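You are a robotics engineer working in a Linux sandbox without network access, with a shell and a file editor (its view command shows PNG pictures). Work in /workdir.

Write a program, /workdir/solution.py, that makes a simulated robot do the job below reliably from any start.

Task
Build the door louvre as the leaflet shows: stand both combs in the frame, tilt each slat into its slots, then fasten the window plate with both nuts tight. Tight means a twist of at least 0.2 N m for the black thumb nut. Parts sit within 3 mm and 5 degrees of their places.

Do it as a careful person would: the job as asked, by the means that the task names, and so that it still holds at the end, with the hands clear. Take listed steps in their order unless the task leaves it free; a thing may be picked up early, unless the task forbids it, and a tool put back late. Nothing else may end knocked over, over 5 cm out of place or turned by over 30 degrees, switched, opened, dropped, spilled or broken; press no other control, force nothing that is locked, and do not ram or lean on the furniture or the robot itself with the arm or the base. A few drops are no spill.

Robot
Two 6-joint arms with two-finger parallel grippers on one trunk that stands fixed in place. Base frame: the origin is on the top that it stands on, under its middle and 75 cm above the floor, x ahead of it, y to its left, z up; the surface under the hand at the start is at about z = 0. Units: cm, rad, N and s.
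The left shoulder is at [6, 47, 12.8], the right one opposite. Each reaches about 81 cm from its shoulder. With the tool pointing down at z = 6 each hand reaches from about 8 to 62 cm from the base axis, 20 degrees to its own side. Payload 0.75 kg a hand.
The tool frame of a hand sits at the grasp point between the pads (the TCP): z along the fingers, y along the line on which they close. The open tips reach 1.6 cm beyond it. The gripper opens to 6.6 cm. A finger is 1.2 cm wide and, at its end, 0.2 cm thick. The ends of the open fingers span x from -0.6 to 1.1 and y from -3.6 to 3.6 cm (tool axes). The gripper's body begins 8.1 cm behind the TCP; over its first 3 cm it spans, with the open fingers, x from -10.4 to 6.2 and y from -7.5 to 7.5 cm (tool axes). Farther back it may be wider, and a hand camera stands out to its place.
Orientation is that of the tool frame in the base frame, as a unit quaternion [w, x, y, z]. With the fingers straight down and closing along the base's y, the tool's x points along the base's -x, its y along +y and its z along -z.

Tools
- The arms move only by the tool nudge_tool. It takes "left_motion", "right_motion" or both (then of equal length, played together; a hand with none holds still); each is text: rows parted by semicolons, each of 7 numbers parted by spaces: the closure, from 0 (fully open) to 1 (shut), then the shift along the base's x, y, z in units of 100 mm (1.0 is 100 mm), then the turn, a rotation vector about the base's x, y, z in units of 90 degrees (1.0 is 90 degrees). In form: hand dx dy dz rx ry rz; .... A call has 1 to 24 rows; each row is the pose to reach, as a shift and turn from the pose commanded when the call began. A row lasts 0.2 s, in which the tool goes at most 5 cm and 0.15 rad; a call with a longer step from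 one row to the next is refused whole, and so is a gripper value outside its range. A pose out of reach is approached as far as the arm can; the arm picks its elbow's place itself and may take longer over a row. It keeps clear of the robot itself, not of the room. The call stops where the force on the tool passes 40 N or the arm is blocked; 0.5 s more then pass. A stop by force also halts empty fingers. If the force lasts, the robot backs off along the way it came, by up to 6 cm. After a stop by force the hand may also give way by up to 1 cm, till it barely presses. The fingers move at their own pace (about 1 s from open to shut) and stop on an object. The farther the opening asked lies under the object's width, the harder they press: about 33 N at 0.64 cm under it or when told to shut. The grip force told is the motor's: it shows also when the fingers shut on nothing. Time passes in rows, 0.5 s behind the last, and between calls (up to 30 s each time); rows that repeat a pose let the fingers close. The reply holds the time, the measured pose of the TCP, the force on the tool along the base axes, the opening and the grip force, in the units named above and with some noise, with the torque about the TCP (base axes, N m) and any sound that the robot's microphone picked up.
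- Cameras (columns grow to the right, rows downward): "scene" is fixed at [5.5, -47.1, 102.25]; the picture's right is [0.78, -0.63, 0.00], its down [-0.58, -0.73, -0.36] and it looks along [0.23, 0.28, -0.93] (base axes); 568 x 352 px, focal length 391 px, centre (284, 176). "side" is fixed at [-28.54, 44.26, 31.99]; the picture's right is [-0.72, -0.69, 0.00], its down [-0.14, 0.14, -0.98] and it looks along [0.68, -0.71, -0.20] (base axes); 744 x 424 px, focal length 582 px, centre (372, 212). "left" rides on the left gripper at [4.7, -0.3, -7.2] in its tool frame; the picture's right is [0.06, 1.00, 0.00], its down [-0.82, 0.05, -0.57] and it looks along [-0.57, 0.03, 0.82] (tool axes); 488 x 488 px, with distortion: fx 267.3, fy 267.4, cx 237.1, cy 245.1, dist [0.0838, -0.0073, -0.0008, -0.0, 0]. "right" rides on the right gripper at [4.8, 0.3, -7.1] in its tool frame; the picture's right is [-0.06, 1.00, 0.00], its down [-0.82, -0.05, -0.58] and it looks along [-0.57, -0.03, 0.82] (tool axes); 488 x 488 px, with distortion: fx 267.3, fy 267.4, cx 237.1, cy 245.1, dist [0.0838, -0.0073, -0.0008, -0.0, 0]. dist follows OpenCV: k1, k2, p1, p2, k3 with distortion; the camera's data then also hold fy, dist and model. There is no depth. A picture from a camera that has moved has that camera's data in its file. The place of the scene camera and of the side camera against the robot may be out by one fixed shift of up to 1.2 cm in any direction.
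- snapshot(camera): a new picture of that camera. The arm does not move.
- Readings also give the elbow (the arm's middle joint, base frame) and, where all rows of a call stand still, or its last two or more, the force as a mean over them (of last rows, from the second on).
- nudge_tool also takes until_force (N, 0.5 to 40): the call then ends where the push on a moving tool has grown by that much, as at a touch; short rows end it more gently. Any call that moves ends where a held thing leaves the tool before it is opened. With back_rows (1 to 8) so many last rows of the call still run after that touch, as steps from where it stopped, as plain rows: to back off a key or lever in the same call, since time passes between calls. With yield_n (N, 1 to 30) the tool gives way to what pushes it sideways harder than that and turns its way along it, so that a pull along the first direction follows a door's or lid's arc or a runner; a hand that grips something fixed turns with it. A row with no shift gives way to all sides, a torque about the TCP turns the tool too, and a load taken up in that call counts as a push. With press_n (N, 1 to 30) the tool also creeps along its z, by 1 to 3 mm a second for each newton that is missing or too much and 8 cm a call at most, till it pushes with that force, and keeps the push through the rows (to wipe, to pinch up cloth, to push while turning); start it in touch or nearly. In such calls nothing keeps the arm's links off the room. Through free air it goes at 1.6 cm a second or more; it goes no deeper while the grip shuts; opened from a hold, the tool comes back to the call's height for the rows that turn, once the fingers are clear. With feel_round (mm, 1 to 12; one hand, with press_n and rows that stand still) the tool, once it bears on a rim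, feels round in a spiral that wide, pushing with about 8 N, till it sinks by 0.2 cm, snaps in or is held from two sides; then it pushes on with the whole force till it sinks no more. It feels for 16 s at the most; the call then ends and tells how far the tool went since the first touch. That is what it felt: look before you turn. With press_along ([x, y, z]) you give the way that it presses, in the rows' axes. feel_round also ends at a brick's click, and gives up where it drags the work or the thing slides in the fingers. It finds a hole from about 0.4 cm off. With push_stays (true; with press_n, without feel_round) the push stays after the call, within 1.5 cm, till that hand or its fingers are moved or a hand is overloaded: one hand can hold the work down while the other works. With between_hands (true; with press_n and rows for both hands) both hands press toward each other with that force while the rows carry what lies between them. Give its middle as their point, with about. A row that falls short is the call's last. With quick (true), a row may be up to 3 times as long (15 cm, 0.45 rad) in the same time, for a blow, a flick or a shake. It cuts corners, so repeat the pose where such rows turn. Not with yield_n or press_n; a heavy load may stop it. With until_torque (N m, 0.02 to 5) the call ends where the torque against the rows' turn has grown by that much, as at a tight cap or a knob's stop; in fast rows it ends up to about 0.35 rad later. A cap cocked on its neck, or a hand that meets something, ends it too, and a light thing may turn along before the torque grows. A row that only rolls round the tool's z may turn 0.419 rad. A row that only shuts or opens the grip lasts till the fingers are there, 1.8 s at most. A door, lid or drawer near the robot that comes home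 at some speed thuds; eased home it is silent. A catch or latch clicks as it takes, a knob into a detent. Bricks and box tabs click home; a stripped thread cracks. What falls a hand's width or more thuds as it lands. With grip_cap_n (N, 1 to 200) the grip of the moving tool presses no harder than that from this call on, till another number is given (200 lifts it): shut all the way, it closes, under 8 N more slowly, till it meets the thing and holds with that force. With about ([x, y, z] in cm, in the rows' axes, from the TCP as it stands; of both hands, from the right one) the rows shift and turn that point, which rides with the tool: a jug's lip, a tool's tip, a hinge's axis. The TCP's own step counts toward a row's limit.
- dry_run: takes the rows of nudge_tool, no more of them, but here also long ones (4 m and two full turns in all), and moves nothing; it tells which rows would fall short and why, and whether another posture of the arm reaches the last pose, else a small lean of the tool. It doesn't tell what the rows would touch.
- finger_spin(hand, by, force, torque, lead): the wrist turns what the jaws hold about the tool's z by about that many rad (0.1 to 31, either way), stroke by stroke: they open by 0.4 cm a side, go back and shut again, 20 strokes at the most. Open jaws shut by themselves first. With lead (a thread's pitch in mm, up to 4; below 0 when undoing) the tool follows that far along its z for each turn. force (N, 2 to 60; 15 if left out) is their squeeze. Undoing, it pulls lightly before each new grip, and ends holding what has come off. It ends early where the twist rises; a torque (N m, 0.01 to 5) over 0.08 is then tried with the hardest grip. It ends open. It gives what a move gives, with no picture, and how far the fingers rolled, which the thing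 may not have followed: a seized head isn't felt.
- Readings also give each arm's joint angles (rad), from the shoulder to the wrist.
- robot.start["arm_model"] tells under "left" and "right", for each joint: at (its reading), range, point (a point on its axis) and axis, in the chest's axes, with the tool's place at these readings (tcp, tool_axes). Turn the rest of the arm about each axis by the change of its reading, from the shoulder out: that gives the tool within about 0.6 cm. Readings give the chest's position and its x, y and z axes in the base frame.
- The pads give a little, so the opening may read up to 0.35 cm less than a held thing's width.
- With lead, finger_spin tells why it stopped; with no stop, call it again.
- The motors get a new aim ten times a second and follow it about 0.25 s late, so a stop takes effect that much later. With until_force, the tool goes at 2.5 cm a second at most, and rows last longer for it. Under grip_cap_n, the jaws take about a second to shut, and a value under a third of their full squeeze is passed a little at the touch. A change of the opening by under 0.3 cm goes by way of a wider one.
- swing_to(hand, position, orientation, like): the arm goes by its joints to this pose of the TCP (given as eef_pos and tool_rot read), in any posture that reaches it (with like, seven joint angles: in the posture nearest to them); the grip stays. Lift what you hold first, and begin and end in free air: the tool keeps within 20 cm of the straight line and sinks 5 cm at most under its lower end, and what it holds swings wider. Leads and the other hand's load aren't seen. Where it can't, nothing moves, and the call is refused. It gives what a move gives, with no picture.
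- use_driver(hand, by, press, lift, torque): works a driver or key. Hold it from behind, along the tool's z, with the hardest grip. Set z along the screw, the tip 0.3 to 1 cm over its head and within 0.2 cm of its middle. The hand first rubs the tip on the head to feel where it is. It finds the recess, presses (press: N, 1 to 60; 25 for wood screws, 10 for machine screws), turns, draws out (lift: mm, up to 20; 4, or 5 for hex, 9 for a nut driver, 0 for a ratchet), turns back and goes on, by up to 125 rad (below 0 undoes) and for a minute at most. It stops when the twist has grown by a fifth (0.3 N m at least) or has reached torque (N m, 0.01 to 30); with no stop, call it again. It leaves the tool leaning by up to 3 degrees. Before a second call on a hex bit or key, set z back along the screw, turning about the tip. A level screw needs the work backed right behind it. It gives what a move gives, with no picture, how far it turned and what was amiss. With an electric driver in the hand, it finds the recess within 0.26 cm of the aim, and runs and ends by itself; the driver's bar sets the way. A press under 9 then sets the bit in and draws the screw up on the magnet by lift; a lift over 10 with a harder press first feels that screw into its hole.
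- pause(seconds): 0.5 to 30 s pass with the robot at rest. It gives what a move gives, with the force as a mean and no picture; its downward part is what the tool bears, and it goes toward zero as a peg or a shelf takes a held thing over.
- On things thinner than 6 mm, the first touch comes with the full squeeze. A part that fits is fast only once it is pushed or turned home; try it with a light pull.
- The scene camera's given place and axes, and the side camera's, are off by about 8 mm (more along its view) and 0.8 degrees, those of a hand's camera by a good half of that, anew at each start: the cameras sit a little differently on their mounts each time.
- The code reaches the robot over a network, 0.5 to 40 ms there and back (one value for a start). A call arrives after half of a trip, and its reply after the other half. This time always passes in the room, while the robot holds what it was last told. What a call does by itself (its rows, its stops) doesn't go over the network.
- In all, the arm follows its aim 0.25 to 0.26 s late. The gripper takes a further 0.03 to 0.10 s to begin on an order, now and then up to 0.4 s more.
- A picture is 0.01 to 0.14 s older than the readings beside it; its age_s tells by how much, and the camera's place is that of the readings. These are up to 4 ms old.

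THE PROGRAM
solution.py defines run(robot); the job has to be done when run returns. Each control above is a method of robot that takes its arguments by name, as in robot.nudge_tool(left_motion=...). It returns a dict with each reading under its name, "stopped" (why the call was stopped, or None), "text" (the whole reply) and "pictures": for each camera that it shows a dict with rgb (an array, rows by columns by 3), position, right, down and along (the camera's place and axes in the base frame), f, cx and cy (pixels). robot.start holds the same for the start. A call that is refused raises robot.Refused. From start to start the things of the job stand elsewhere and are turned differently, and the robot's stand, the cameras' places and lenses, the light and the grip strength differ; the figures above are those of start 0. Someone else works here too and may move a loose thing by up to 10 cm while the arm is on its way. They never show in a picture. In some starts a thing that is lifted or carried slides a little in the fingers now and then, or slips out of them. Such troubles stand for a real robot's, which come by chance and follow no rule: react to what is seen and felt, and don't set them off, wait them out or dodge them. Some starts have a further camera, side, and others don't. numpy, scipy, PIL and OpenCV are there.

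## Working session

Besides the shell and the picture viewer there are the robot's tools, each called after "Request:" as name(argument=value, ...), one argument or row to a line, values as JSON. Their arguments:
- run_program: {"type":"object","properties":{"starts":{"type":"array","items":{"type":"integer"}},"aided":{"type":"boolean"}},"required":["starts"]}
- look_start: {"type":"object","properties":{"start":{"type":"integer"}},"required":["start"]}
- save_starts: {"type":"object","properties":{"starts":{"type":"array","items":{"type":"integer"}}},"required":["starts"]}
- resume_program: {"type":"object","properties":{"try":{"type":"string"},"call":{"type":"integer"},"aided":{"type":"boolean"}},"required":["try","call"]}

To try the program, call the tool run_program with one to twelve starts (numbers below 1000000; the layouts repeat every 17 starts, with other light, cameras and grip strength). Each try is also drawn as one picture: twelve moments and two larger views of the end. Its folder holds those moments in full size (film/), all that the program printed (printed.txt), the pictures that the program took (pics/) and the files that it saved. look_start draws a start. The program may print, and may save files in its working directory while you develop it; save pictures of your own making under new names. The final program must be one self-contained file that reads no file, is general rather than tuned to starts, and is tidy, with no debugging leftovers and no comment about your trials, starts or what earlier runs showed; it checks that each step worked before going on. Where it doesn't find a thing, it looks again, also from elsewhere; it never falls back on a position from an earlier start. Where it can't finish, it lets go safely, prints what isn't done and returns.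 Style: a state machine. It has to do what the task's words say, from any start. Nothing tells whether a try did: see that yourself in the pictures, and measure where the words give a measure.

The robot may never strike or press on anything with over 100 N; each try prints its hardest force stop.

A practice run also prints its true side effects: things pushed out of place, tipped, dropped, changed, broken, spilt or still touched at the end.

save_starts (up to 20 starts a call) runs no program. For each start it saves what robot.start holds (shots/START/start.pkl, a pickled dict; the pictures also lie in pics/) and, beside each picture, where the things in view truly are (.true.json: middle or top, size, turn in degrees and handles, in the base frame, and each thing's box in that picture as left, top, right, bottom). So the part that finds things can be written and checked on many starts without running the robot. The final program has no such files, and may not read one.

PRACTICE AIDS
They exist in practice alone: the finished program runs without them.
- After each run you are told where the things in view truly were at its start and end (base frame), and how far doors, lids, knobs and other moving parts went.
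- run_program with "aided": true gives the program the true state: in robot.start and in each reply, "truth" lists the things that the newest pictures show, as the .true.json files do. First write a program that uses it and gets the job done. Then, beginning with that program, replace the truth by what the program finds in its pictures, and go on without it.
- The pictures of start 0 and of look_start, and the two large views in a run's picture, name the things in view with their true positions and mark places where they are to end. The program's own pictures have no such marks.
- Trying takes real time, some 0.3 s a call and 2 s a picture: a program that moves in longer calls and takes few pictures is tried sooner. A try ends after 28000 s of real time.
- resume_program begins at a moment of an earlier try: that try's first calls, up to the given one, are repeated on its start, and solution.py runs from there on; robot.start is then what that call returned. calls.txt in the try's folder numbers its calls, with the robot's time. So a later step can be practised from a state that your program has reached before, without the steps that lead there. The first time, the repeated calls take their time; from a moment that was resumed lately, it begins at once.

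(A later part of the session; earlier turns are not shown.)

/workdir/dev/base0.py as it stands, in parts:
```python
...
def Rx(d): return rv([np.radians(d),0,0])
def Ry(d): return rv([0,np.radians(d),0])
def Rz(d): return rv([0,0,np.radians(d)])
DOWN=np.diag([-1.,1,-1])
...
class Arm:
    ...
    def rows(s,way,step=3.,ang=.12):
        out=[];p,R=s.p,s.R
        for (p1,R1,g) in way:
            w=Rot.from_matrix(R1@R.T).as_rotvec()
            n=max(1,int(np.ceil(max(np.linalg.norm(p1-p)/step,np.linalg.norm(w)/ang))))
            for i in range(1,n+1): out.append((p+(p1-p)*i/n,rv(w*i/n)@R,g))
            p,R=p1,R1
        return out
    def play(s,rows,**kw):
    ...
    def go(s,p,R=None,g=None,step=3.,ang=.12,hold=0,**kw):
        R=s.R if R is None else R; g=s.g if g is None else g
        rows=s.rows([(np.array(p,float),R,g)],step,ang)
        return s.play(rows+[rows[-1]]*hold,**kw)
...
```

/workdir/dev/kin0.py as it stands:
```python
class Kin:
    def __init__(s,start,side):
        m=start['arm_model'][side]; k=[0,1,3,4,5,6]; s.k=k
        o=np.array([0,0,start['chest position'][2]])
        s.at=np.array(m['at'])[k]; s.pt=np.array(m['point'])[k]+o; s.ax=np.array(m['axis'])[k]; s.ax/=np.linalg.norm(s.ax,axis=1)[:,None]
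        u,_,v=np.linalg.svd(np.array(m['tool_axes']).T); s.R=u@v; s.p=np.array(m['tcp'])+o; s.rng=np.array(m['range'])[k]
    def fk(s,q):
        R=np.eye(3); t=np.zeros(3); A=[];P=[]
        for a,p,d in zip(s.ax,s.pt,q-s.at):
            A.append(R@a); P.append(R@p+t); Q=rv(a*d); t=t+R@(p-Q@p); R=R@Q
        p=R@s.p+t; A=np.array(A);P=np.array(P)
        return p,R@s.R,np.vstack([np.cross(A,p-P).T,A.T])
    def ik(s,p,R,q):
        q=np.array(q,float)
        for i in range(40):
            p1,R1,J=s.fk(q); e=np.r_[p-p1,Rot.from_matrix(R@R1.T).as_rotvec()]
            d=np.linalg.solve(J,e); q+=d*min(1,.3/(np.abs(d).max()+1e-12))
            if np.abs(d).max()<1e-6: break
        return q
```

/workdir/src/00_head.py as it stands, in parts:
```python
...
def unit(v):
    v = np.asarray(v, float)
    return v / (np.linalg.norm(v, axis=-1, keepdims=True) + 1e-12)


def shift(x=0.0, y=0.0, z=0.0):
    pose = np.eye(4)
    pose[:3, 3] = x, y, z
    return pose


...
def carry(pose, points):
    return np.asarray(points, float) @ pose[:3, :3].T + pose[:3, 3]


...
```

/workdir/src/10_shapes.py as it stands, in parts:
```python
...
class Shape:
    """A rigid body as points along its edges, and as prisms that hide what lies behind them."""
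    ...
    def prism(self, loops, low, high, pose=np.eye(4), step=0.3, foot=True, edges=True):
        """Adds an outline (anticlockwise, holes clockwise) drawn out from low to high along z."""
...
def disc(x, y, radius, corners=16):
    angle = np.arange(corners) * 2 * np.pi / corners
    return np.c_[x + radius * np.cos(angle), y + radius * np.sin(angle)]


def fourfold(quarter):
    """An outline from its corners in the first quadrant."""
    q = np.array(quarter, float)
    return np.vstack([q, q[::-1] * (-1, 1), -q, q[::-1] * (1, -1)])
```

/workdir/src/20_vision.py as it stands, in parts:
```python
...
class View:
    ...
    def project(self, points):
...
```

```bash
cd /workdir/src; cat > 12_kit.py <<'EOF'

# A comb's x runs to the right as the leaflet shows it, its y to the teeth. A slat's x runs along
# it, as does the plate's. The frame's origin is under its middle, with the yellow mark at -x.
COMB_HALF = (11.55, 2.2)
SLOTS, SLOT_PITCH, SLOT_LEAN = 9, 2.15, 50.0
SLOT_FOOT = np.array([-7.51, -0.18])
SLOT_WAY = np.array([-np.cos(SLOT_LEAN * DEG), np.sin(SLOT_LEAN * DEG)])
SLAT_HALF, TAB_HALF = (5.35, 1.8), 1.1
BAR = (4.0, 6.2)
GROOVE, FLOOR, WALL_TOP = 4.75, 0.4, 4.8
STUD, STUD_TOP = 11.8, 6.1
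NUT_RADIUS, NUT_HEIGHT = 1.3, 1.5
BOARD_HALF, BOARD_TOP = (14.42, 39.95), 1.2


def make_comb():
    length, height = COMB_HALF
    side = np.array([SLOT_WAY[1], -SLOT_WAY[0]]) * 0.16

    def rim(start, y):
        return start + SLOT_WAY * (y - start[1]) / SLOT_WAY[1]

    loop = [(-length, 0.4 - height), (0.3 - length, -height), (length - 0.3, -height),
            (length, 0.4 - height), (length, height)]
    for slot in reversed(range(SLOTS)):
        foot = SLOT_FOOT + (slot * SLOT_PITCH, 0)
        right, left = foot + side, foot - side
        loop += [rim(right, height) + (0.14, 0), rim(right, height - 0.3), right,
                 left, rim(left, height - 0.51), rim(left, height) - (0.38, 0)]
    comb = Shape(blue=True)
    comb.prism([loop + [(-length, height)]], -0.15, 0.15)
    return comb


def make_slat():
    slat = Shape()
    slat.prism([fourfold([(5.35, 0.9), (5.15, 1.1), (4.5, 1.1), (4.5, 1.4), (4.1, 1.8)])],
               -0.1, 0.1, step=0.2)
    return slat


def make_plate():
    plate = Shape()
    rim = fourfold([(13.1, 3.0), (12.7, 3.4), (12.4, 3.4), (12.4, 4.8), (11.0, 4.8), (11.0, 5.6), (10.4, 6.2)])
    holes = [disc(x, 0, 0.35)[::-1] for x in (-STUD, STUD)]
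    plate.prism([rim, box(-10, 10, -BAR[0], BAR[0])[::-1]] + holes, -0.1, 0.1)
    return plate


def make_frame():
    frame = Shape()
    frame.prism([box(-7, 7, -13.1, 13.1), box(-4.2, 4.2, -10.4, 10.4)[::-1]], 0, FLOOR, foot=False, step=0.4)
    mark = box(-6.8, -5.5, -4, 4)
    for a, b in zip(mark, mark[1:] + mark[:1]):
        frame.edge([*a, FLOOR], [*b, FLOOR], EZ, EZ)
    half, inner, outer = 6.2, 10.8, 12.8
    top = [(-half, inner)]
    for x in (-GROOVE, GROOVE):
        top += [(x - 0.38, inner), (x - 0.38, 11.6), (x + 0.38, 11.6), (x + 0.38, inner)]
    top += [(half, inner), (half, outer), (-half, outer)]
    for end in (rz(0), rz(180)):
        def edge(*vectors):
            frame.edge(*carry(end, vectors), step=0.25)

        for a, b in zip(top, top[1:] + top[:1]):
            edge([*a, WALL_TOP], [*b, WALL_TOP], EZ, unit([b[1] - a[1], a[0] - b[0], 0]))
        for s in (-1, 1):
            edge([s * half, inner, FLOOR], [s * half, inner, WALL_TOP], s * EX, -EY)
            edge([s * half, outer, FLOOR], [s * half, outer, WALL_TOP], s * EX, EY)
            for x in (s * 0.19 - GROOVE, s * 0.19 + GROOVE):
                edge([x, inner, 1.0], [x, inner, WALL_TOP - 0.45], -EY, -s * EX)
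        frame.prism([box(-half, half, inner, outer)], FLOOR, WALL_TOP, end, edges=False)
    return frame


def make_board():
    board = Shape()
    x, y = BOARD_HALF
    board.prism([box(-x, x, -y, y)], 0, BOARD_TOP, step=1.0, foot=False)
    return board


COMB, SLAT, PLATE, FRAME, BOARD = make_comb(), make_slat(), make_plate(), make_frame(), make_board()

# Where the kitting board holds its parts, from its middle on the table.
COMB_RESTS = [shift(-11.2, 0, 2.85) @ rz(-90), shift(0, -34.5, 2.85)]
SLAT_RESTS = [shift(-5.0, 0, 2.8) @ rz(90)] + [shift(x, 18.0 + 6.2 * row, 2.8)
                                               for row in range(4) for x in (-6.4, 7.4)]
PLATE_REST = shift(0, -22.8, 2.8)
FRAME_REST = shift(6.2, 0, BOARD_TOP)

# The fingers in the tool's frame: the middle of their tips, and hulls of one from its tip's inner face.
TIP = np.array([0.26, 0, 1.83])
FINGER_HULLS = ([(-0.5, 0, 0), (0.5, 0, 0), (0.5, 0.11, 0), (1.3, 2.15, -4.4), (1.45, 0.6, -5.4),
                 (-3.2, 0.7, -7.2), (-3.2, 2.6, -7.2), (1.4, 2.6, -7.2)],
                [(1.3, 0.5, -5.2), (1.3, 2.4, -5.2), (2.35, 0.55, -6.3), (2.35, 2.6, -6.3), (2.3, 0.55, -7.9),
                 (2.3, 2.6, -7.9), (-3.2, 0.7, -7.2), (-3.2, 2.6, -7.2), (-2, 0.7, -9.6), (-2, 4.5, -9.6)])


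def on_finger(points, side, width):
    return (np.array(points, float) + (0, width / 2, 0)) * (1, side, 1) + TIP


def finger_edges(width):
    """The edges of both fingers that the hand's camera sees."""
    shape = Shape()
    for side in (-1, 1):
        for a, b, step in (((-0.5, 0, 0), (-1.99, 0.4, -4.0), 0.15), ((0.5, 0.11, 0), (0.96, 1.26, -2.5), 0.1),
                           ((-0.5, 0, 0), (0.5, 0, 0), 0.08)):
            shape.edge(*on_finger([a, b], side, width), -EZ, step=step)
    return shape


def block_fingers(view, mount, width):
    """Marks the pixels that the hand's own fingers cover."""
    mask = np.zeros_like(view.blocked)
    part = np.linspace(0, 1, 30)[None, :, None]
    for side in (-1, 1):
        for hull in FINGER_HULLS:
            points = carry(inv(mount), on_finger(hull, side, width))
            flat = cv2.convexHull((points[:, :2] / np.maximum(points[:, 2:], 0.3)).astype(np.float32))[:, 0]
            rim = (flat[:, None] * (1 - part) + np.roll(flat, -1, 0)[:, None] * part).reshape(-1, 2)
            cv2.fillPoly(mask, [np.round(view.project(np.c_[rim, np.ones(len(rim))])).astype(np.int32)], 1)
    view.blocked = cv2.dilate(mask, np.ones((7, 7), np.uint8))

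EOF
cd ..; cat dev/base0.py dev/kin0.py > solution.py; cat >> solution.py <<'EOF'
def run(robot):
    A={'right':Arm(robot,'right'),'left':Arm(robot,'left')}; REC=[]
    R,L=A['right'],A['left']
    print(robot.dry_run(right_motion='0 0.1 0.2 0 0 0 0'))
    print(robot.dry_run(right_motion='0 6 0.2 0 0 0 0'))
    def rec(a,tag):
        r=robot.snapshot(camera=a.side)
        REC.append(dict(tag=tag,side=a.side,p=a.p.copy(),R=a.R.copy(),r={k:v for k,v in a.r.items() if k not in('pictures','truth')},pic=r['pictures'][a.side]))
    L.go([30,25,25],DOWN)
    rng=np.random.default_rng(1)
    def wiggle(a,q0):
        K=Kin(robot.start,a.side); q=K.ik(a.p,a.R,np.array(a.r[a.side+'_joint angles'])[K.k]); p0,R0=a.p,a.R
        for s in ([1,1,-1,1,1,1],[-1,-1,1,-1,-1,-1],[1,1,-1,1,1,1],[1,-1,1,-1,1,-1],[-1,1,-1,1,-1,1],[1,1,-1,1,1,1]):
            p,Rr,_=K.fk(q-np.array(s)*[.025,.035,.035,.08,.08,.1])
            a.play(a.rows([(p,Rr,0),(p,Rr,0),(p0,R0,0)],ang=.14)); rec(a,'wig')
    for p,Rr in [([38,-24.5,13],DOWN),([42,-20,12],Rx(35)@DOWN),([42,-30,12],Rx(-40)@DOWN),([42,-24,14],Rz(-90)@DOWN),([36,-47,10],Rz(-20)@DOWN),([36,-57,8],DOWN),
        ([28,-30,12],Ry(-10)@DOWN),([29,-6,9],Rx(15)@DOWN),([42,-7,10],Ry(-10)@DOWN),([42,-22,14],Rz(90)@DOWN),([26,-24,10],Rz(60)@DOWN),([20,-15,8],DOWN),([30,-15,22],Ry(15)@DOWN),([42,-24,11],DOWN)]:
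        R.go(p,Rr); rec(R,'pose')
    wiggle(R,None)
    R.go([42,-24,14],Rx(-35)@DOWN); wiggle(R,None)
    R.go([30,-45,20],DOWN)
    for p,Rr in [([30,10,10],DOWN),([42,10,10],Ry(-10)@DOWN),([42,2,10],Ry(-25)@DOWN),([30,-2,9],DOWN),([30,-3,18],Rx(-30)@Rz(-90)@DOWN),([36,-10,14],Rx(-40)@Rz(-90)@DOWN),([28,-8,14],Rx(-30)@Rz(-45)@DOWN),([22,5,8],Rz(-20)@DOWN),([30,6,10],DOWN)]:
        L.go(p,Rr); rec(L,'pose')
    wiggle(L,None)
    pickle.dump((REC,dict(robot.start)),open('rec.pkl','wb'))
EOF
```

```text
(no output)
```

Request:
run_program(
  starts=[8,14],
)

```text
start 8: the program ran to its end; ended at 79 s after 87 calls; force stops 0; side effects: none; picture: runs/005_start8/film.png
truly, at the start (base frame, cm): comb plate middle [25.0, -24.5, 2.9], turned -90.0 degrees; comb plate middle [36.2, -59.0, 2.9], turned 0.0 degrees; louvre slat middle [43.6, -6.5, 2.8], turned -90.0 degrees; louvre slat middle [29.8, -6.5, 2.8], turned -90.0 degrees; louvre slat middle [43.6, -0.3, 2.8], turned -90.0 degrees; louvre slat middle [29.8, -0.3, 2.8], turned -90.0 degrees; louvre slat middle [43.6, 5.9, 2.8], turned -90.0 degrees; louvre slat middle [29.8, 5.9, 2.8], turned -90.0 degrees; louvre slat middle [43.6, 12.1, 2.8], turned -90.0 degrees; louvre slat middle [29.8, 12.1, 2.8], turned -90.0 degrees; louvre slat middle [31.2, -24.5, 2.8], turned 0.0 degrees; small window plate middle [36.2, -47.3, 2.8], turned 0.0 degrees; black thumb nut middle [20.2, 3.4, 1.3], turned -95.0 degrees; black thumb nut middle [17.9, -14.8, 0.8], turned -140.0 degrees; louvre frame middle [42.4, -24.5, 4.3], turned -90.0 degrees; green kitting board middle [36.2, -24.5, 1.4], turned -90.0 degrees
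truly, at the end (base frame, cm): comb plate middle [25.0, -24.5, 2.9], turned -90.0 degrees; comb plate middle [36.2, -59.0, 2.9], turned 0.0 degrees; louvre slat middle [43.6, -6.5, 2.8], turned -90.0 degrees; louvre slat middle [29.8, -6.5, 2.8], turned -90.0 degrees; louvre slat middle [43.6, -0.3, 2.8], turned -90.0 degrees; louvre slat middle [29.8, -0.3, 2.8], turned -90.0 degrees; louvre slat middle [43.6, 5.9, 2.8], turned -90.0 degrees; louvre slat middle [29.8, 5.9, 2.8], turned -90.0 degrees; louvre slat middle [43.6, 12.1, 2.8], turned -90.0 degrees; louvre slat middle [29.8, 12.1, 2.8], turned -90.0 degrees; louvre slat middle [31.2, -24.5, 2.8], turned 0.0 degrees; small window plate middle [36.2, -47.3, 2.8], turned 0.0 degrees; black thumb nut middle [20.2, 3.4, 1.3], turned -95.0 degrees; black thumb nut middle [17.9, -14.8, 0.8], turned -140.0 degrees; green kitting board middle [36.2, -24.5, 1.4], turned -90.0 degrees; louvre frame middle [42.4, -24.5, 4.3], turned -90.0 degrees
.23 -0.15] [0.4 0.5 0.6] F [-2.4, -3.0, -0.2] w 6.6 None [] 1.3s
right t 44.9 cmd [ 42. -24.  14.] err [-0.02 -0.29  0.04] [-0.3  0.3  1.1] F [-2.4, -2.0, -0.2] w 6.6 None [] 0.7s
right t 46.0 cmd [ 42. -24.  14.] err [-0.25  0.31 -0.9 ] [-0.4  0.9  0.2] F [3.5, 3.9, -0.1] w 6.6 None [] 0.7s
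right t 47.2 cmd [ 42. -24.  14.] err [ 0.04 -0.33 -0.15] [-0.2  0.3  0.9] F [-2.7, -2.2, -0.1] w 6.6 None [] 0.7s
right t 48.7 cmd [ 42. -24.  14.] err [ 0.16  0.02 -0.84] [-0.2  0.7 -0.2] F [3.8, 3.6, -0.9] w 6.6 None [] 1.1s
right t 50.3 cmd [ 42. -24.  14.] err [-0.31 -0.1  -0.01] [-0.4  0.5  1.1] F [-3.8, -1.7, -0.3] w 6.6 None [] 1.0s
right t 51.4 cmd [ 42. -24.  14.] err [-0.13 -0.28 -0.13] [-0.1  0.3  0.9] F [-2.1, -2.5, -0.7] w 6.6 None [] 0.9s
right t 53.8 cmd [ 30. -45.  20.] err [0.07 0.05 0.24] [ 0.2 -0.1 -0.1] F [1.5, 0.2, 0.6] w 6.6 None [] 1.5s
left t 55.9 cmd [30. 10. 10.] err [-0.31  0.66  0.21] [ 0.1 -0.1  0.1] F [-0.8, 3.9, -0.4] w 6.6 None [] 1.4s
left t 57.4 cmd [42. 10. 10.] err [-0.38  0.33 -0.03] [-0.   0.4  0.1] F [-2.7, 3.0, -0.2] w 6.6 None [] 0.9s
left t 58.5 cmd [42.  2. 10.] err [-0.39  0.4  -0.28] [ 0.1  0.6 -0.7] F [-1.7, 4.6, 0.7] w 6.6 None [] 0.8s
left t 60.2 cmd [30. -2.  9.] err [-0.11  0.46  0.01] [ 0.5 -0.2 -0.2] F [-2.4, 5.9, -1.0] w 6.6 None [] 1.2s
left t 63.6 cmd [30. -3. 18.] err [-0.33  0.09 -1.41] [ 1.9  2.3 -0.5] F [0.9, -1.0, -1.4] w 6.6 None [] 2.2s
left t 65.0 cmd [ 36. -10.  14.] err [-0.57  0.41 -0.7 ] [ 1.   1.9 -0.9] F [-3.9, 4.8, -1.0] w 6.6 None [] 1.1s
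left t 66.9 cmd [28. -8. 14.] err [ 0.21  0.12 -1.19] [ 0.5  0.8 -0.3] F [2.3, -5.4, 0.1] w 6.6 None [] 1.4s
left t 68.7 cmd [22.  5.  8.] err [ 0.14  0.25 -0.45] [0.1 0.3 0.2] F [1.4, -3.0, -0.4] w 6.6 None [] 1.5s
left t 69.8 cmd [30.  6. 10.] err [-0.31  0.64  0.  ] [ 0.2  0.1 -0.3] F [-2.0, 4.4, -1.4] w 6.6 None [] 0.8s
left t 71.5 cmd [30.  6. 10.] err [-0.14  0.59  0.15] [-0.  -0.3 -0.1] F [-1.9, 2.9, 0.5] w 6.6 None [] 1.0s
left t 73.0 cmd [30.  6. 10.] err [-0.28  0.03 -0.59] [0.7 0.5 0.3] F [1.7, -4.2, -0.2] w 6.6 None [] 0.9s
left t 74.6 cmd [30.  6. 10.] err [-0.08  0.58 -0.02] [ 0.2 -0.3 -0.1] F [-2.0, 2.6, -0.3] w 6.6 None [] 1.2s
left t 76.1 cmd [30.  6. 10.] err [ 0.08  0.23 -0.59] [0.2 0.5 0.6] F [2.0, -3.9, -0.8] w 6.6 None [] 0.9s
left t 77.7 cmd [30.  6. 10.] err [-0.35  0.5   0.06] [ 0.3 -0.3 -0.5] F [-1.0, 3.5, -0.6] w 6.6 None [] 1.2s
left t 79.2 cmd [30.  6. 10.] err [-0.19  0.56  0.06] [ 0.2 -0.5 -0.3] F [-2.8, 3.0, 0.1] w 6.6 None [] 1.2s

start 14: the program ran to its end; ended at 81 s after 87 calls; force stops 0; side effects: none; picture: runs/005_start14/film.png
truly, at the start (base frame, cm): comb plate middle [25.0, -24.5, 2.9], turned -90.0 degrees; comb plate middle [36.2, -59.0, 2.9], turned 0.0 degrees; louvre slat middle [43.6, -6.5, 2.8], turned -90.0 degrees; louvre slat middle [29.8, -6.5, 2.8], turned -90.0 degrees; louvre slat middle [43.6, -0.3, 2.8], turned -90.0 degrees; louvre slat middle [29.8, -0.3, 2.8], turned -90.0 degrees; louvre slat middle [43.6, 5.9, 2.8], turned -90.0 degrees; louvre slat middle [29.8, 5.9, 2.8], turned -90.0 degrees; louvre slat middle [43.6, 12.1, 2.8], turned -90.0 degrees; louvre slat middle [29.8, 12.1, 2.8], turned -90.0 degrees; louvre slat middle [31.2, -24.5, 2.8], turned 0.0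 degrees; small window plate middle [36.2, -47.3, 2.8], turned 0.0 degrees; black thumb nut middle [19.2, -0.1, 0.8], turned 60.0 degrees; black thumb nut middle [16.8, -22.7, 0.8], turned 9.0 degrees; louvre frame middle [42.4, -24.5, 4.3], turned -90.0 degrees; green kitting board middle [36.2, -24.5, 1.4], turned -90.0 degrees
truly, at the end (base frame, cm): comb plate middle [25.0, -24.5, 2.9], turned -90.0 degrees; comb plate middle [36.2, -59.0, 2.9], turned 0.0 degrees; louvre slat middle [43.6, -6.5, 2.8], turned -90.0 degrees; louvre slat middle [29.8, -6.5, 2.8], turned -90.0 degrees; louvre slat middle [43.6, -0.3, 2.8], turned -90.0 degrees; louvre slat middle [29.8, -0.3, 2.8], turned -90.0 degrees; louvre slat middle [43.6, 5.9, 2.8], turned -90.0 degrees; louvre slat middle [29.8, 5.9, 2.8], turned -90.0 degrees; louvre slat middle [43.6, 12.1, 2.8], turned -90.0 degrees; louvre slat middle [29.8, 12.1, 2.8], turned -90.0 degrees; louvre slat middle [31.2, -24.5, 2.8], turned 0.0 degrees; small window plate middle [36.2, -47.3, 2.8], turned 0.0 degrees; black thumb nut middle [19.2, -0.1, 0.8], turned 60.0 degrees; black thumb nut middle [16.8, -22.7, 0.8], turned 9.0 degrees; green kitting board middle [36.2, -24.5, 1.4], turned -90.0 degrees; louvre frame middle [42.4, -24.5, 4.3], turned -90.0 degrees
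-0.27] [0.4 0.6 0.3] F [-2.5, -3.2, -0.7] w 6.6 None [] 1.1s
right t 46.5 cmd [ 42. -24.  14.] err [-0.1  -0.38 -0.14] [-0.2  0.4  0.9] F [-3.2, -2.8, -0.6] w 6.6 None [] 1.0s
right t 47.7 cmd [ 42. -24.  14.] err [-0.26  0.12 -0.85] [-0.3  1.1 -0.1] F [3.3, 3.2, -0.9] w 6.6 None [] 0.7s
right t 49.0 cmd [ 42. -24.  14.] err [-0.18 -0.46 -0.15] [-0.2  0.5  0.6] F [-1.5, -1.5, -0.3] w 6.6 None [] 0.8s
right t 50.5 cmd [ 42. -24.  14.] err [ 0.06 -0.04 -0.98] [-0.   0.9 -0.2] F [4.4, 2.8, -0.5] w 6.6 None [] 0.9s
right t 52.1 cmd [ 42. -24.  14.] err [-0.49 -0.18 -0.12] [-0.4  1.   1.1] F [-2.3, -2.4, 0.0] w 6.6 None [] 1.2s
right t 53.2 cmd [ 42. -24.  14.] err [-0.16 -0.41 -0.17] [-0.3  0.5  0.7] F [-2.8, -2.6, -0.2] w 6.6 None [] 0.8s
right t 55.6 cmd [ 30. -45.  20.] err [0.12 0.07 0.21] [ 0.2  0.1 -0.3] F [2.0, -0.1, 1.4] w 6.6 None [] 1.4s
left t 57.7 cmd [30. 10. 10.] err [-0.25  0.69  0.33] [ 0.1 -0.  -0.1] F [-1.3, 2.7, -1.2] w 6.6 None [] 2.2s
left t 59.1 cmd [42. 10. 10.] err [-0.44  0.36  0.06] [-0.2  0.5  0.1] F [-2.0, 3.7, -0.1] w 6.6 None [] 0.8s
left t 60.2 cmd [42.  2. 10.] err [-0.41  0.52 -0.11] [ 0.1  0.5 -0.7] F [-2.4, 4.6, -0.9] w 6.6 None [] 0.8s
left t 61.8 cmd [30. -2.  9.] err [-0.1   0.51  0.06] [-0.1 -0.5 -0.2] F [-2.3, 6.1, 0.5] w 6.6 None [] 1.3s
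left t 65.2 cmd [30. -3. 18.] err [-0.26  0.06 -1.17] [ 1.4  2.3 -0.5] F [1.8, -2.5, 0.3] w 6.6 None [] 2.1s
left t 66.5 cmd [ 36. -10.  14.] err [-0.63  0.45 -0.34] [ 1.   2.1 -0.9] F [-3.3, 4.4, -0.6] w 6.6 None [] 1.0s
left t 68.5 cmd [28. -8. 14.] err [ 0.1   0.2  -1.08] [ 0.3  0.9 -0.2] F [2.7, -3.6, -0.6] w 6.6 None [] 1.7s
left t 70.2 cmd [22.  5.  8.] err [ 0.16  0.18 -0.23] [-0.2  0.2 -0. ] F [1.7, -3.3, -0.7] w 6.6 None [] 1.2s
left t 71.4 cmd [30.  6. 10.] err [-0.37  0.5   0.25] [-0.2 -0.2 -0.5] F [-1.4, 3.5, -1.2] w 6.6 None [] 1.0s
left t 73.0 cmd [30.  6. 10.] err [-0.02  0.63  0.25] [ 0.  -0.5 -0.1] F [-2.2, 2.7, -1.4] w 6.6 None [] 1.1s
left t 74.6 cmd [30.  6. 10.] err [-0.27  0.12 -0.42] [0.5 0.5 0.3] F [1.7, -4.1, -0.1] w 6.6 None [] 1.1s
left t 76.3 cmd [30.  6. 10.] err [-0.04  0.55  0.31] [ 0.1 -0.2 -0.1] F [-1.1, 2.4, 0.8] w 6.6 None [] 1.1s
left t 78.0 cmd [30.  6. 10.] err [ 0.05  0.29 -0.39] [0.2 0.2 0.7] F [2.1, -3.1, -0.3] w 6.6 None [] 1.5s
left t 79.6 cmd [30.  6. 10.] err [-0.52  0.48  0.28] [ 0.3 -0.2 -0.8] F [-2.2, 2.4, -0.1] w 6.6 None [] 1.3s
left t 81.2 cmd [30.  6. 10.] err [-0.12  0.55  0.22] [ 0.1 -0.5 -0.2] F [-1.0, 4.1, -0.1] w 6.6 None [] 1.3s
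```

```bash
cd /workdir; ls runs; head -5 runs/005*/printed.txt | cut -c1-1500
```

```text
002_start2
003_start0
004_start0
005_start14
005_start8
==> runs/005_start14/printed.txt <==
{'stopped': None, 'text': 'every row is in reach', 'every row is in reach': '', 'pictures': {}}
{'stopped': None, 'text': 'right hand would fall short: row 1 (row 1: joint 5 at its end (1 is at the shoulder); short by 44.6 cm and 0.0 rad; no clear posture reaches the last pose from here)', 'right hand would fall short': 'row 1 (row 1: joint 5 at its end (1 is at the shoulder); short by 44.6 cm and 0.0 rad; no clear posture reaches the last pose from here)', 'pictures': {}}
left t 2.0 cmd [30. 25. 25.] err [ 0.09 -0.25  0.33] [-0.5  0.2  0.1] F [2.0, -2.0, 1.6] w 6.6 None [] 1.2s
right t 4.1 cmd [ 38.  -24.5  13. ] err [-0.26  0.1   0.44] [ 0.3 -0.3  0. ] F [0.5, 1.0, 1.9] w 6.6 None [] 1.2s
right t 5.9 cmd [ 42. -20.  12.] err [-0.31 -0.1   0.29] [ 0.  -0.1 -0.4] F [0.7, -0.2, 1.1] w 6.6 None [] 0.9s

==> runs/005_start8/printed.txt <==
{'stopped': None, 'text': 'every row is in reach', 'every row is in reach': '', 'pictures': {}}
{'stopped': None, 'text': 'right hand would fall short: row 1 (row 1: the arm is stretched; short by 41.4 cm and 0.0 rad; no clear posture reaches the last pose from here)', 'right hand would fall short': 'row 1 (row 1: the arm is stretched; short by 41.4 cm and 0.0 rad; no clear posture reaches the last pose from here)', 'pictures': {}}
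left t 1.6 cmd [30. 25. 25.] err [-0.01 -0.37  0.33] [-0.3  0.   0.2] F [1.2, -1.4, 2.1] w 6.6 None [] 0.9s
right t 2.9 cmd [ 38.  -24.5  13. ] err [-0.05 -0.3   0.41] [ 0.3 -0.5  0.2] F [1.0, -0.1, 1.7] w 6.6 None [] 0.8s
right t 4.7 cmd [ 42. -20.  12.] err [-0.16 -0.01  0.24] [-0.2 -0.1 -0.3] F [-1.0, 0.0, 0.9] w 6.6 None [] 1.0s
```

```bash
cd /workdir; ls; ls src dev runs; cat src/00_head.py src/10_shapes.py src/12_kit.py
```

```text
dev
overview.txt
pics
runs
shots
solution.py
src
start0
v
dev:
ba.py
base0.py
cam0.py
f1.py
f2.py
f3.py
f4.py
kin0.py
lib.py
m1.py
m2.py
m3.py
m4.py
mont.py

runs:
002_start2
003_start0
004_start0
005_start14
005_start8

src:
00_head.py
10_shapes.py
12_kit.py
20_vision.py
"""Builds the door louvre: two combs, nine slats, the window plate and two thumb nuts.

Every part is located by fitting its known outline to the edges in a camera picture. The same
fits calibrate the arms, whose readings are some degrees off. A state machine takes the steps in
the leaflet's order and checks each before the next. Lengths are in cm, poses are 4 x 4 matrices.
"""
import cv2
import numpy as np
from scipy.spatial.transform import Rotation

# ---------------------------------------------------------------------------------------------
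# Poses
# ---------------------------------------------------------------------------------------------

DEG = np.pi / 180
EX, EY, EZ = np.eye(3)


def unit(v):
    v = np.asarray(v, float)
    return v / (np.linalg.norm(v, axis=-1, keepdims=True) + 1e-12)


def shift(x=0.0, y=0.0, z=0.0):
    pose = np.eye(4)
    pose[:3, 3] = x, y, z
    return pose


def turn(vector):
    pose = np.eye(4)
    pose[:3, :3] = cv2.Rodrigues(np.asarray(vector, float))[0]
    return pose


def rx(degrees):
    return turn(EX * degrees * DEG)


def ry(degrees):
    return turn(EY * degrees * DEG)


def rz(degrees):
    return turn(EZ * degrees * DEG)


def axes(x, y, z, origin=(0, 0, 0)):
    """The pose with these axes, made exactly square."""
    u, _, v = np.linalg.svd(np.array([x, y, z], float).T)
    pose = shift(*origin)
    pose[:3, :3] = u @ v
    return pose


def inv(pose):
    out = np.eye(4)
    out[:3, :3] = pose[:3, :3].T
    out[:3, 3] = -pose[:3, :3].T @ pose[:3, 3]
    return out


def carry(pose, points):
    return np.asarray(points, float) @ pose[:3, :3].T + pose[:3, 3]


def rotvec(pose):
    return Rotation.from_matrix(pose[:3, :3]).as_rotvec()


def twist(six):
    """The pose for a shift and a rotation vector."""
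    return shift(*six[:3]) @ turn(six[3:])


def untwist(pose):
    return np.r_[pose[:3, 3], rotvec(pose)]


def gap(a, b):
    """The shift and turn, along the outer axes, that take pose a to pose b."""
    return np.r_[b[:3, 3] - a[:3, 3], rotvec(b @ inv(a))]


def moved(pose, six):
    """The pose shifted, and turned about its own origin, along the outer axes."""
    out = turn(six[3:]) @ pose
    out[:3, 3] = pose[:3, 3] + six[:3]
    return out


def skew(v):
    return np.array([[0, -v[2], v[1]], [v[2], 0, -v[0]], [-v[1], v[0], 0]])


def adjoint(pose):
    """Takes a small twist in the pose's own frame to the outer frame."""
    out = np.zeros((6, 6))
    out[:3, :3] = out[3:, 3:] = pose[:3, :3]
    out[:3, 3:] = skew(pose[:3, 3]) @ pose[:3, :3]
    return out


def spread(cm, degrees):
    """A pose's covariance from its deviations, given as one number or one for each axis."""
    return np.diag(np.r_[np.ones(3) * cm, np.ones(3) * np.asarray(degrees) * DEG] ** 2)


DOWN = axes(-EX, EY, -EZ)


# ---------------------------------------------------------------------------------------------
# The shapes of the kit
# ---------------------------------------------------------------------------------------------

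class Shape:
    """A rigid body as points along its edges, and as prisms that hide what lies behind them."""

    CELL = 0.04

    def __init__(self, blue=False):
        self.blue = blue
        self.table = np.zeros((0, 16))
        self.prisms = []

    def edge(self, a, b, face=(0, 0, 0), other=(0, 0, 0), twin=(0, 0, 0), crease=True, step=0.3):
        """Adds an edge between two faces; twin leads to a parallel edge close beside it."""
        a, b = np.asarray(a, float), np.asarray(b, float)
        count = max(1, int(np.linalg.norm(b - a) / step))
        points = a + (np.arange(count)[:, None] + 0.5) / count * (b - a)
        rest = np.r_[unit(b - a), face, other, twin, float(crease)]
        self.table = np.vstack([self.table, np.c_[points, np.tile(rest, (count, 1))]])

    def prism(self, loops, low, high, pose=np.eye(4), step=0.3, foot=True, edges=True):
        """Adds an outline (anticlockwise, holes clockwise) drawn out from low to high along z."""
        loops = [np.asarray(loop, float) for loop in loops]
        rot, thin = pose[:3, :3], high - low < 0.45
        for loop in loops if edges else []:
            along = unit(np.roll(loop, -1, 0) - loop)
            sides = np.c_[along[:, 1], -along[:, 0], 0 * along[:, 0]] @ rot.T
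            for i, (a, b) in enumerate(zip(loop, np.roll(loop, -1, 0))):
                for z, sign in ((high, 1), (low, -1))[:2 if foot else 1]:
                    up = rot[:, 2] * sign
                    self.edge(carry(pose, [*a, z]), carry(pose, [*b, z]), up, sides[i],
                              up * (low - high) * thin, step=step)
                bend = along[i - 1, 0] * along[i, 1] - along[i - 1, 1] * along[i, 0]
                if not thin and bend > 0.1:
                    self.edge(carry(pose, [*a, low]), carry(pose, [*a, high]), sides[i - 1],
                              sides[i], crease=bend > 0.7, step=step)
        least, most = np.r_[loops[0].min(0), low], np.r_[loops[0].max(0), high]
        mask = np.zeros(((most - least)[1::-1] / self.CELL + 2).astype(int), np.uint8)
        cv2.fillPoly(mask, [np.round((loop - least[:2]) / self.CELL).astype(np.int32)
                            for loop in loops], 1)
        mask = cv2.erode(mask, np.ones((3, 3), np.uint8), borderValue=0)
        self.prisms.append((inv(pose), least + [0, 0, 0.02], most - [0, 0, 0.02], mask > 0))

    def hides(self, eye, points):
        """Which of the points cannot be seen from the eye, all in the shape's frame."""
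        hidden = np.zeros(len(points), bool)
        for into, least, most, mask in self.prisms:
            origin = carry(into, eye)
            ray = carry(into, points) - origin + 1e-9
            a, b = (least - origin) / ray, (most - origin) / ray
            enter = np.maximum(np.minimum(a, b).max(1), 0)
            leave = np.minimum(np.maximum(a, b).min(1), 0.994)
            hit = np.flatnonzero((enter < leave) & ~hidden)
            part = enter[hit, None] + (leave - enter)[hit, None] * np.linspace(0.05, 0.95, 6)
            cell = (origin[:2] + part[..., None] * ray[hit, None, :2] - least[:2]) / self.CELL
            cell = np.clip(np.round(cell).astype(int), 0, np.array(mask.shape[::-1]) - 1)
            hidden[hit] = mask[cell[..., 1], cell[..., 0]].any(1)
        return hidden


def box(x0, x1, y0, y1):
    return [(x0, y0), (x1, y0), (x1, y1), (x0, y1)]


def disc(x, y, radius, corners=16):
    angle = np.arange(corners) * 2 * np.pi / corners
    return np.c_[x + radius * np.cos(angle), y + radius * np.sin(angle)]


def fourfold(quarter):
    """An outline from its corners in the first quadrant."""
    q = np.array(quarter, float)
    return np.vstack([q, q[::-1] * (-1, 1), -q, q[::-1] * (1, -1)])


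# A comb's x runs to the right as the leaflet shows it, its y to the teeth. A slat's x runs along
# it, as does the plate's. The frame's origin is under its middle, with the yellow mark at -x.
COMB_HALF = (11.55, 2.2)
SLOTS, SLOT_PITCH, SLOT_LEAN = 9, 2.15, 50.0
SLOT_FOOT = np.array([-7.51, -0.18])
SLOT_WAY = np.array([-np.cos(SLOT_LEAN * DEG), np.sin(SLOT_LEAN * DEG)])
SLAT_HALF, TAB_HALF = (5.35, 1.8), 1.1
BAR = (4.0, 6.2)
GROOVE, FLOOR, WALL_TOP = 4.75, 0.4, 4.8
STUD, STUD_TOP = 11.8, 6.1
NUT_RADIUS, NUT_HEIGHT = 1.3, 1.5
BOARD_HALF, BOARD_TOP = (14.42, 39.95), 1.2


def make_comb():
    length, height = COMB_HALF
    side = np.array([SLOT_WAY[1], -SLOT_WAY[0]]) * 0.16

    def rim(start, y):
        return start + SLOT_WAY * (y - start[1]) / SLOT_WAY[1]

    loop = [(-length, 0.4 - height), (0.3 - length, -height), (length - 0.3, -height),
            (length, 0.4 - height), (length, height)]
    for slot in reversed(range(SLOTS)):
        foot = SLOT_FOOT + (slot * SLOT_PITCH, 0)
        right, left = foot + side, foot - side
        loop += [rim(right, height) + (0.14, 0), rim(right, height - 0.3), right,
                 left, rim(left, height - 0.51), rim(left, height) - (0.38, 0)]
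    comb = Shape(blue=True)
    comb.prism([loop + [(-length, height)]], -0.15, 0.15)
    return comb


def make_slat():
    slat = Shape()
    slat.prism([fourfold([(5.35, 0.9), (5.15, 1.1), (4.5, 1.1), (4.5, 1.4), (4.1, 1.8)])],
               -0.1, 0.1, step=0.2)
    return slat


def make_plate():
    plate = Shape()
    rim = fourfold([(13.1, 3.0), (12.7, 3.4), (12.4, 3.4), (12.4, 4.8), (11.0, 4.8), (11.0, 5.6), (10.4, 6.2)])
    holes = [disc(x, 0, 0.35)[::-1] for x in (-STUD, STUD)]
    plate.prism([rim, box(-10, 10, -BAR[0], BAR[0])[::-1]] + holes, -0.1, 0.1)
    return plate


def make_frame():
    frame = Shape()
    frame.prism([box(-7, 7, -13.1, 13.1), box(-4.2, 4.2, -10.4, 10.4)[::-1]], 0, FLOOR, foot=False, step=0.4)
    mark = box(-6.8, -5.5, -4, 4)
    for a, b in zip(mark, mark[1:] + mark[:1]):
        frame.edge([*a, FLOOR], [*b, FLOOR], EZ, EZ)
    half, inner, outer = 6.2, 10.8, 12.8
    top = [(-half, inner)]
    for x in (-GROOVE, GROOVE):
        top += [(x - 0.38, inner), (x - 0.38, 11.6), (x + 0.38, 11.6), (x + 0.38, inner)]
    top += [(half, inner), (half, outer), (-half, outer)]
    for end in (rz(0), rz(180)):
        def edge(*vectors):
            frame.edge(*carry(end, vectors), step=0.25)

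        for a, b in zip(top, top[1:] + top[:1]):
            edge([*a, WALL_TOP], [*b, WALL_TOP], EZ, unit([b[1] - a[1], a[0] - b[0], 0]))
        for s in (-1, 1):
            edge([s * half, inner, FLOOR], [s * half, inner, WALL_TOP], s * EX, -EY)
            edge([s * half, outer, FLOOR], [s * half, outer, WALL_TOP], s * EX, EY)
            for x in (s * 0.19 - GROOVE, s * 0.19 + GROOVE):
                edge([x, inner, 1.0], [x, inner, WALL_TOP - 0.45], -EY, -s * EX)
        frame.prism([box(-half, half, inner, outer)], FLOOR, WALL_TOP, end, edges=False)
    return frame


def make_board():
    board = Shape()
    x, y = BOARD_HALF
    board.prism([box(-x, x, -y, y)], 0, BOARD_TOP, step=1.0, foot=False)
    return board


COMB, SLAT, PLATE, FRAME, BOARD = make_comb(), make_slat(), make_plate(), make_frame(), make_board()

# Where the kitting board holds its parts, from its middle on the table.
COMB_RESTS = [shift(-11.2, 0, 2.85) @ rz(-90), shift(0, -34.5, 2.85)]
SLAT_RESTS = [shift(-5.0, 0, 2.8) @ rz(90)] + [shift(x, 18.0 + 6.2 * row, 2.8)
                                               for row in range(4) for x in (-6.4, 7.4)]
PLATE_REST = shift(0, -22.8, 2.8)
FRAME_REST = shift(6.2, 0, BOARD_TOP)

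# The fingers in the tool's frame: the middle of their tips, and hulls of one from its tip's inner face.
TIP = np.array([0.26, 0, 1.83])
FINGER_HULLS = ([(-0.5, 0, 0), (0.5, 0, 0), (0.5, 0.11, 0), (1.3, 2.15, -4.4), (1.45, 0.6, -5.4),
                 (-3.2, 0.7, -7.2), (-3.2, 2.6, -7.2), (1.4, 2.6, -7.2)],
                [(1.3, 0.5, -5.2), (1.3, 2.4, -5.2), (2.35, 0.55, -6.3), (2.35, 2.6, -6.3), (2.3, 0.55, -7.9),
                 (2.3, 2.6, -7.9), (-3.2, 0.7, -7.2), (-3.2, 2.6, -7.2), (-2, 0.7, -9.6), (-2, 4.5, -9.6)])


def on_finger(points, side, width):
    return (np.array(points, float) + (0, width / 2, 0)) * (1, side, 1) + TIP


def finger_edges(width):
    """The edges of both fingers that the hand's camera sees."""
    shape = Shape()
    for side in (-1, 1):
        for a, b, step in (((-0.5, 0, 0), (-1.99, 0.4, -4.0), 0.15), ((0.5, 0.11, 0), (0.96, 1.26, -2.5), 0.1),
                           ((-0.5, 0, 0), (0.5, 0, 0), 0.08)):
            shape.edge(*on_finger([a, b], side, width), -EZ, step=step)
    return shape


def block_fingers(view, mount, width):
    """Marks the pixels that the hand's own fingers cover."""
    mask = np.zeros_like(view.blocked)
    part = np.linspace(0, 1, 30)[None, :, None]
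    for side in (-1, 1):
        for hull in FINGER_HULLS:
            points = carry(inv(mount), on_finger(hull, side, width))
            flat = cv2.convexHull((points[:, :2] / np.maximum(points[:, 2:], 0.3)).astype(np.float32))[:, 0]
            rim = (flat[:, None] * (1 - part) + np.roll(flat, -1, 0)[:, None] * part).reshape(-1, 2)
            cv2.fillPoly(mask, [np.round(view.project(np.c_[rim, np.ones(len(rim))])).astype(np.int32)], 1)
    view.blocked = cv2.dilate(mask, np.ones((7, 7), np.uint8))
```

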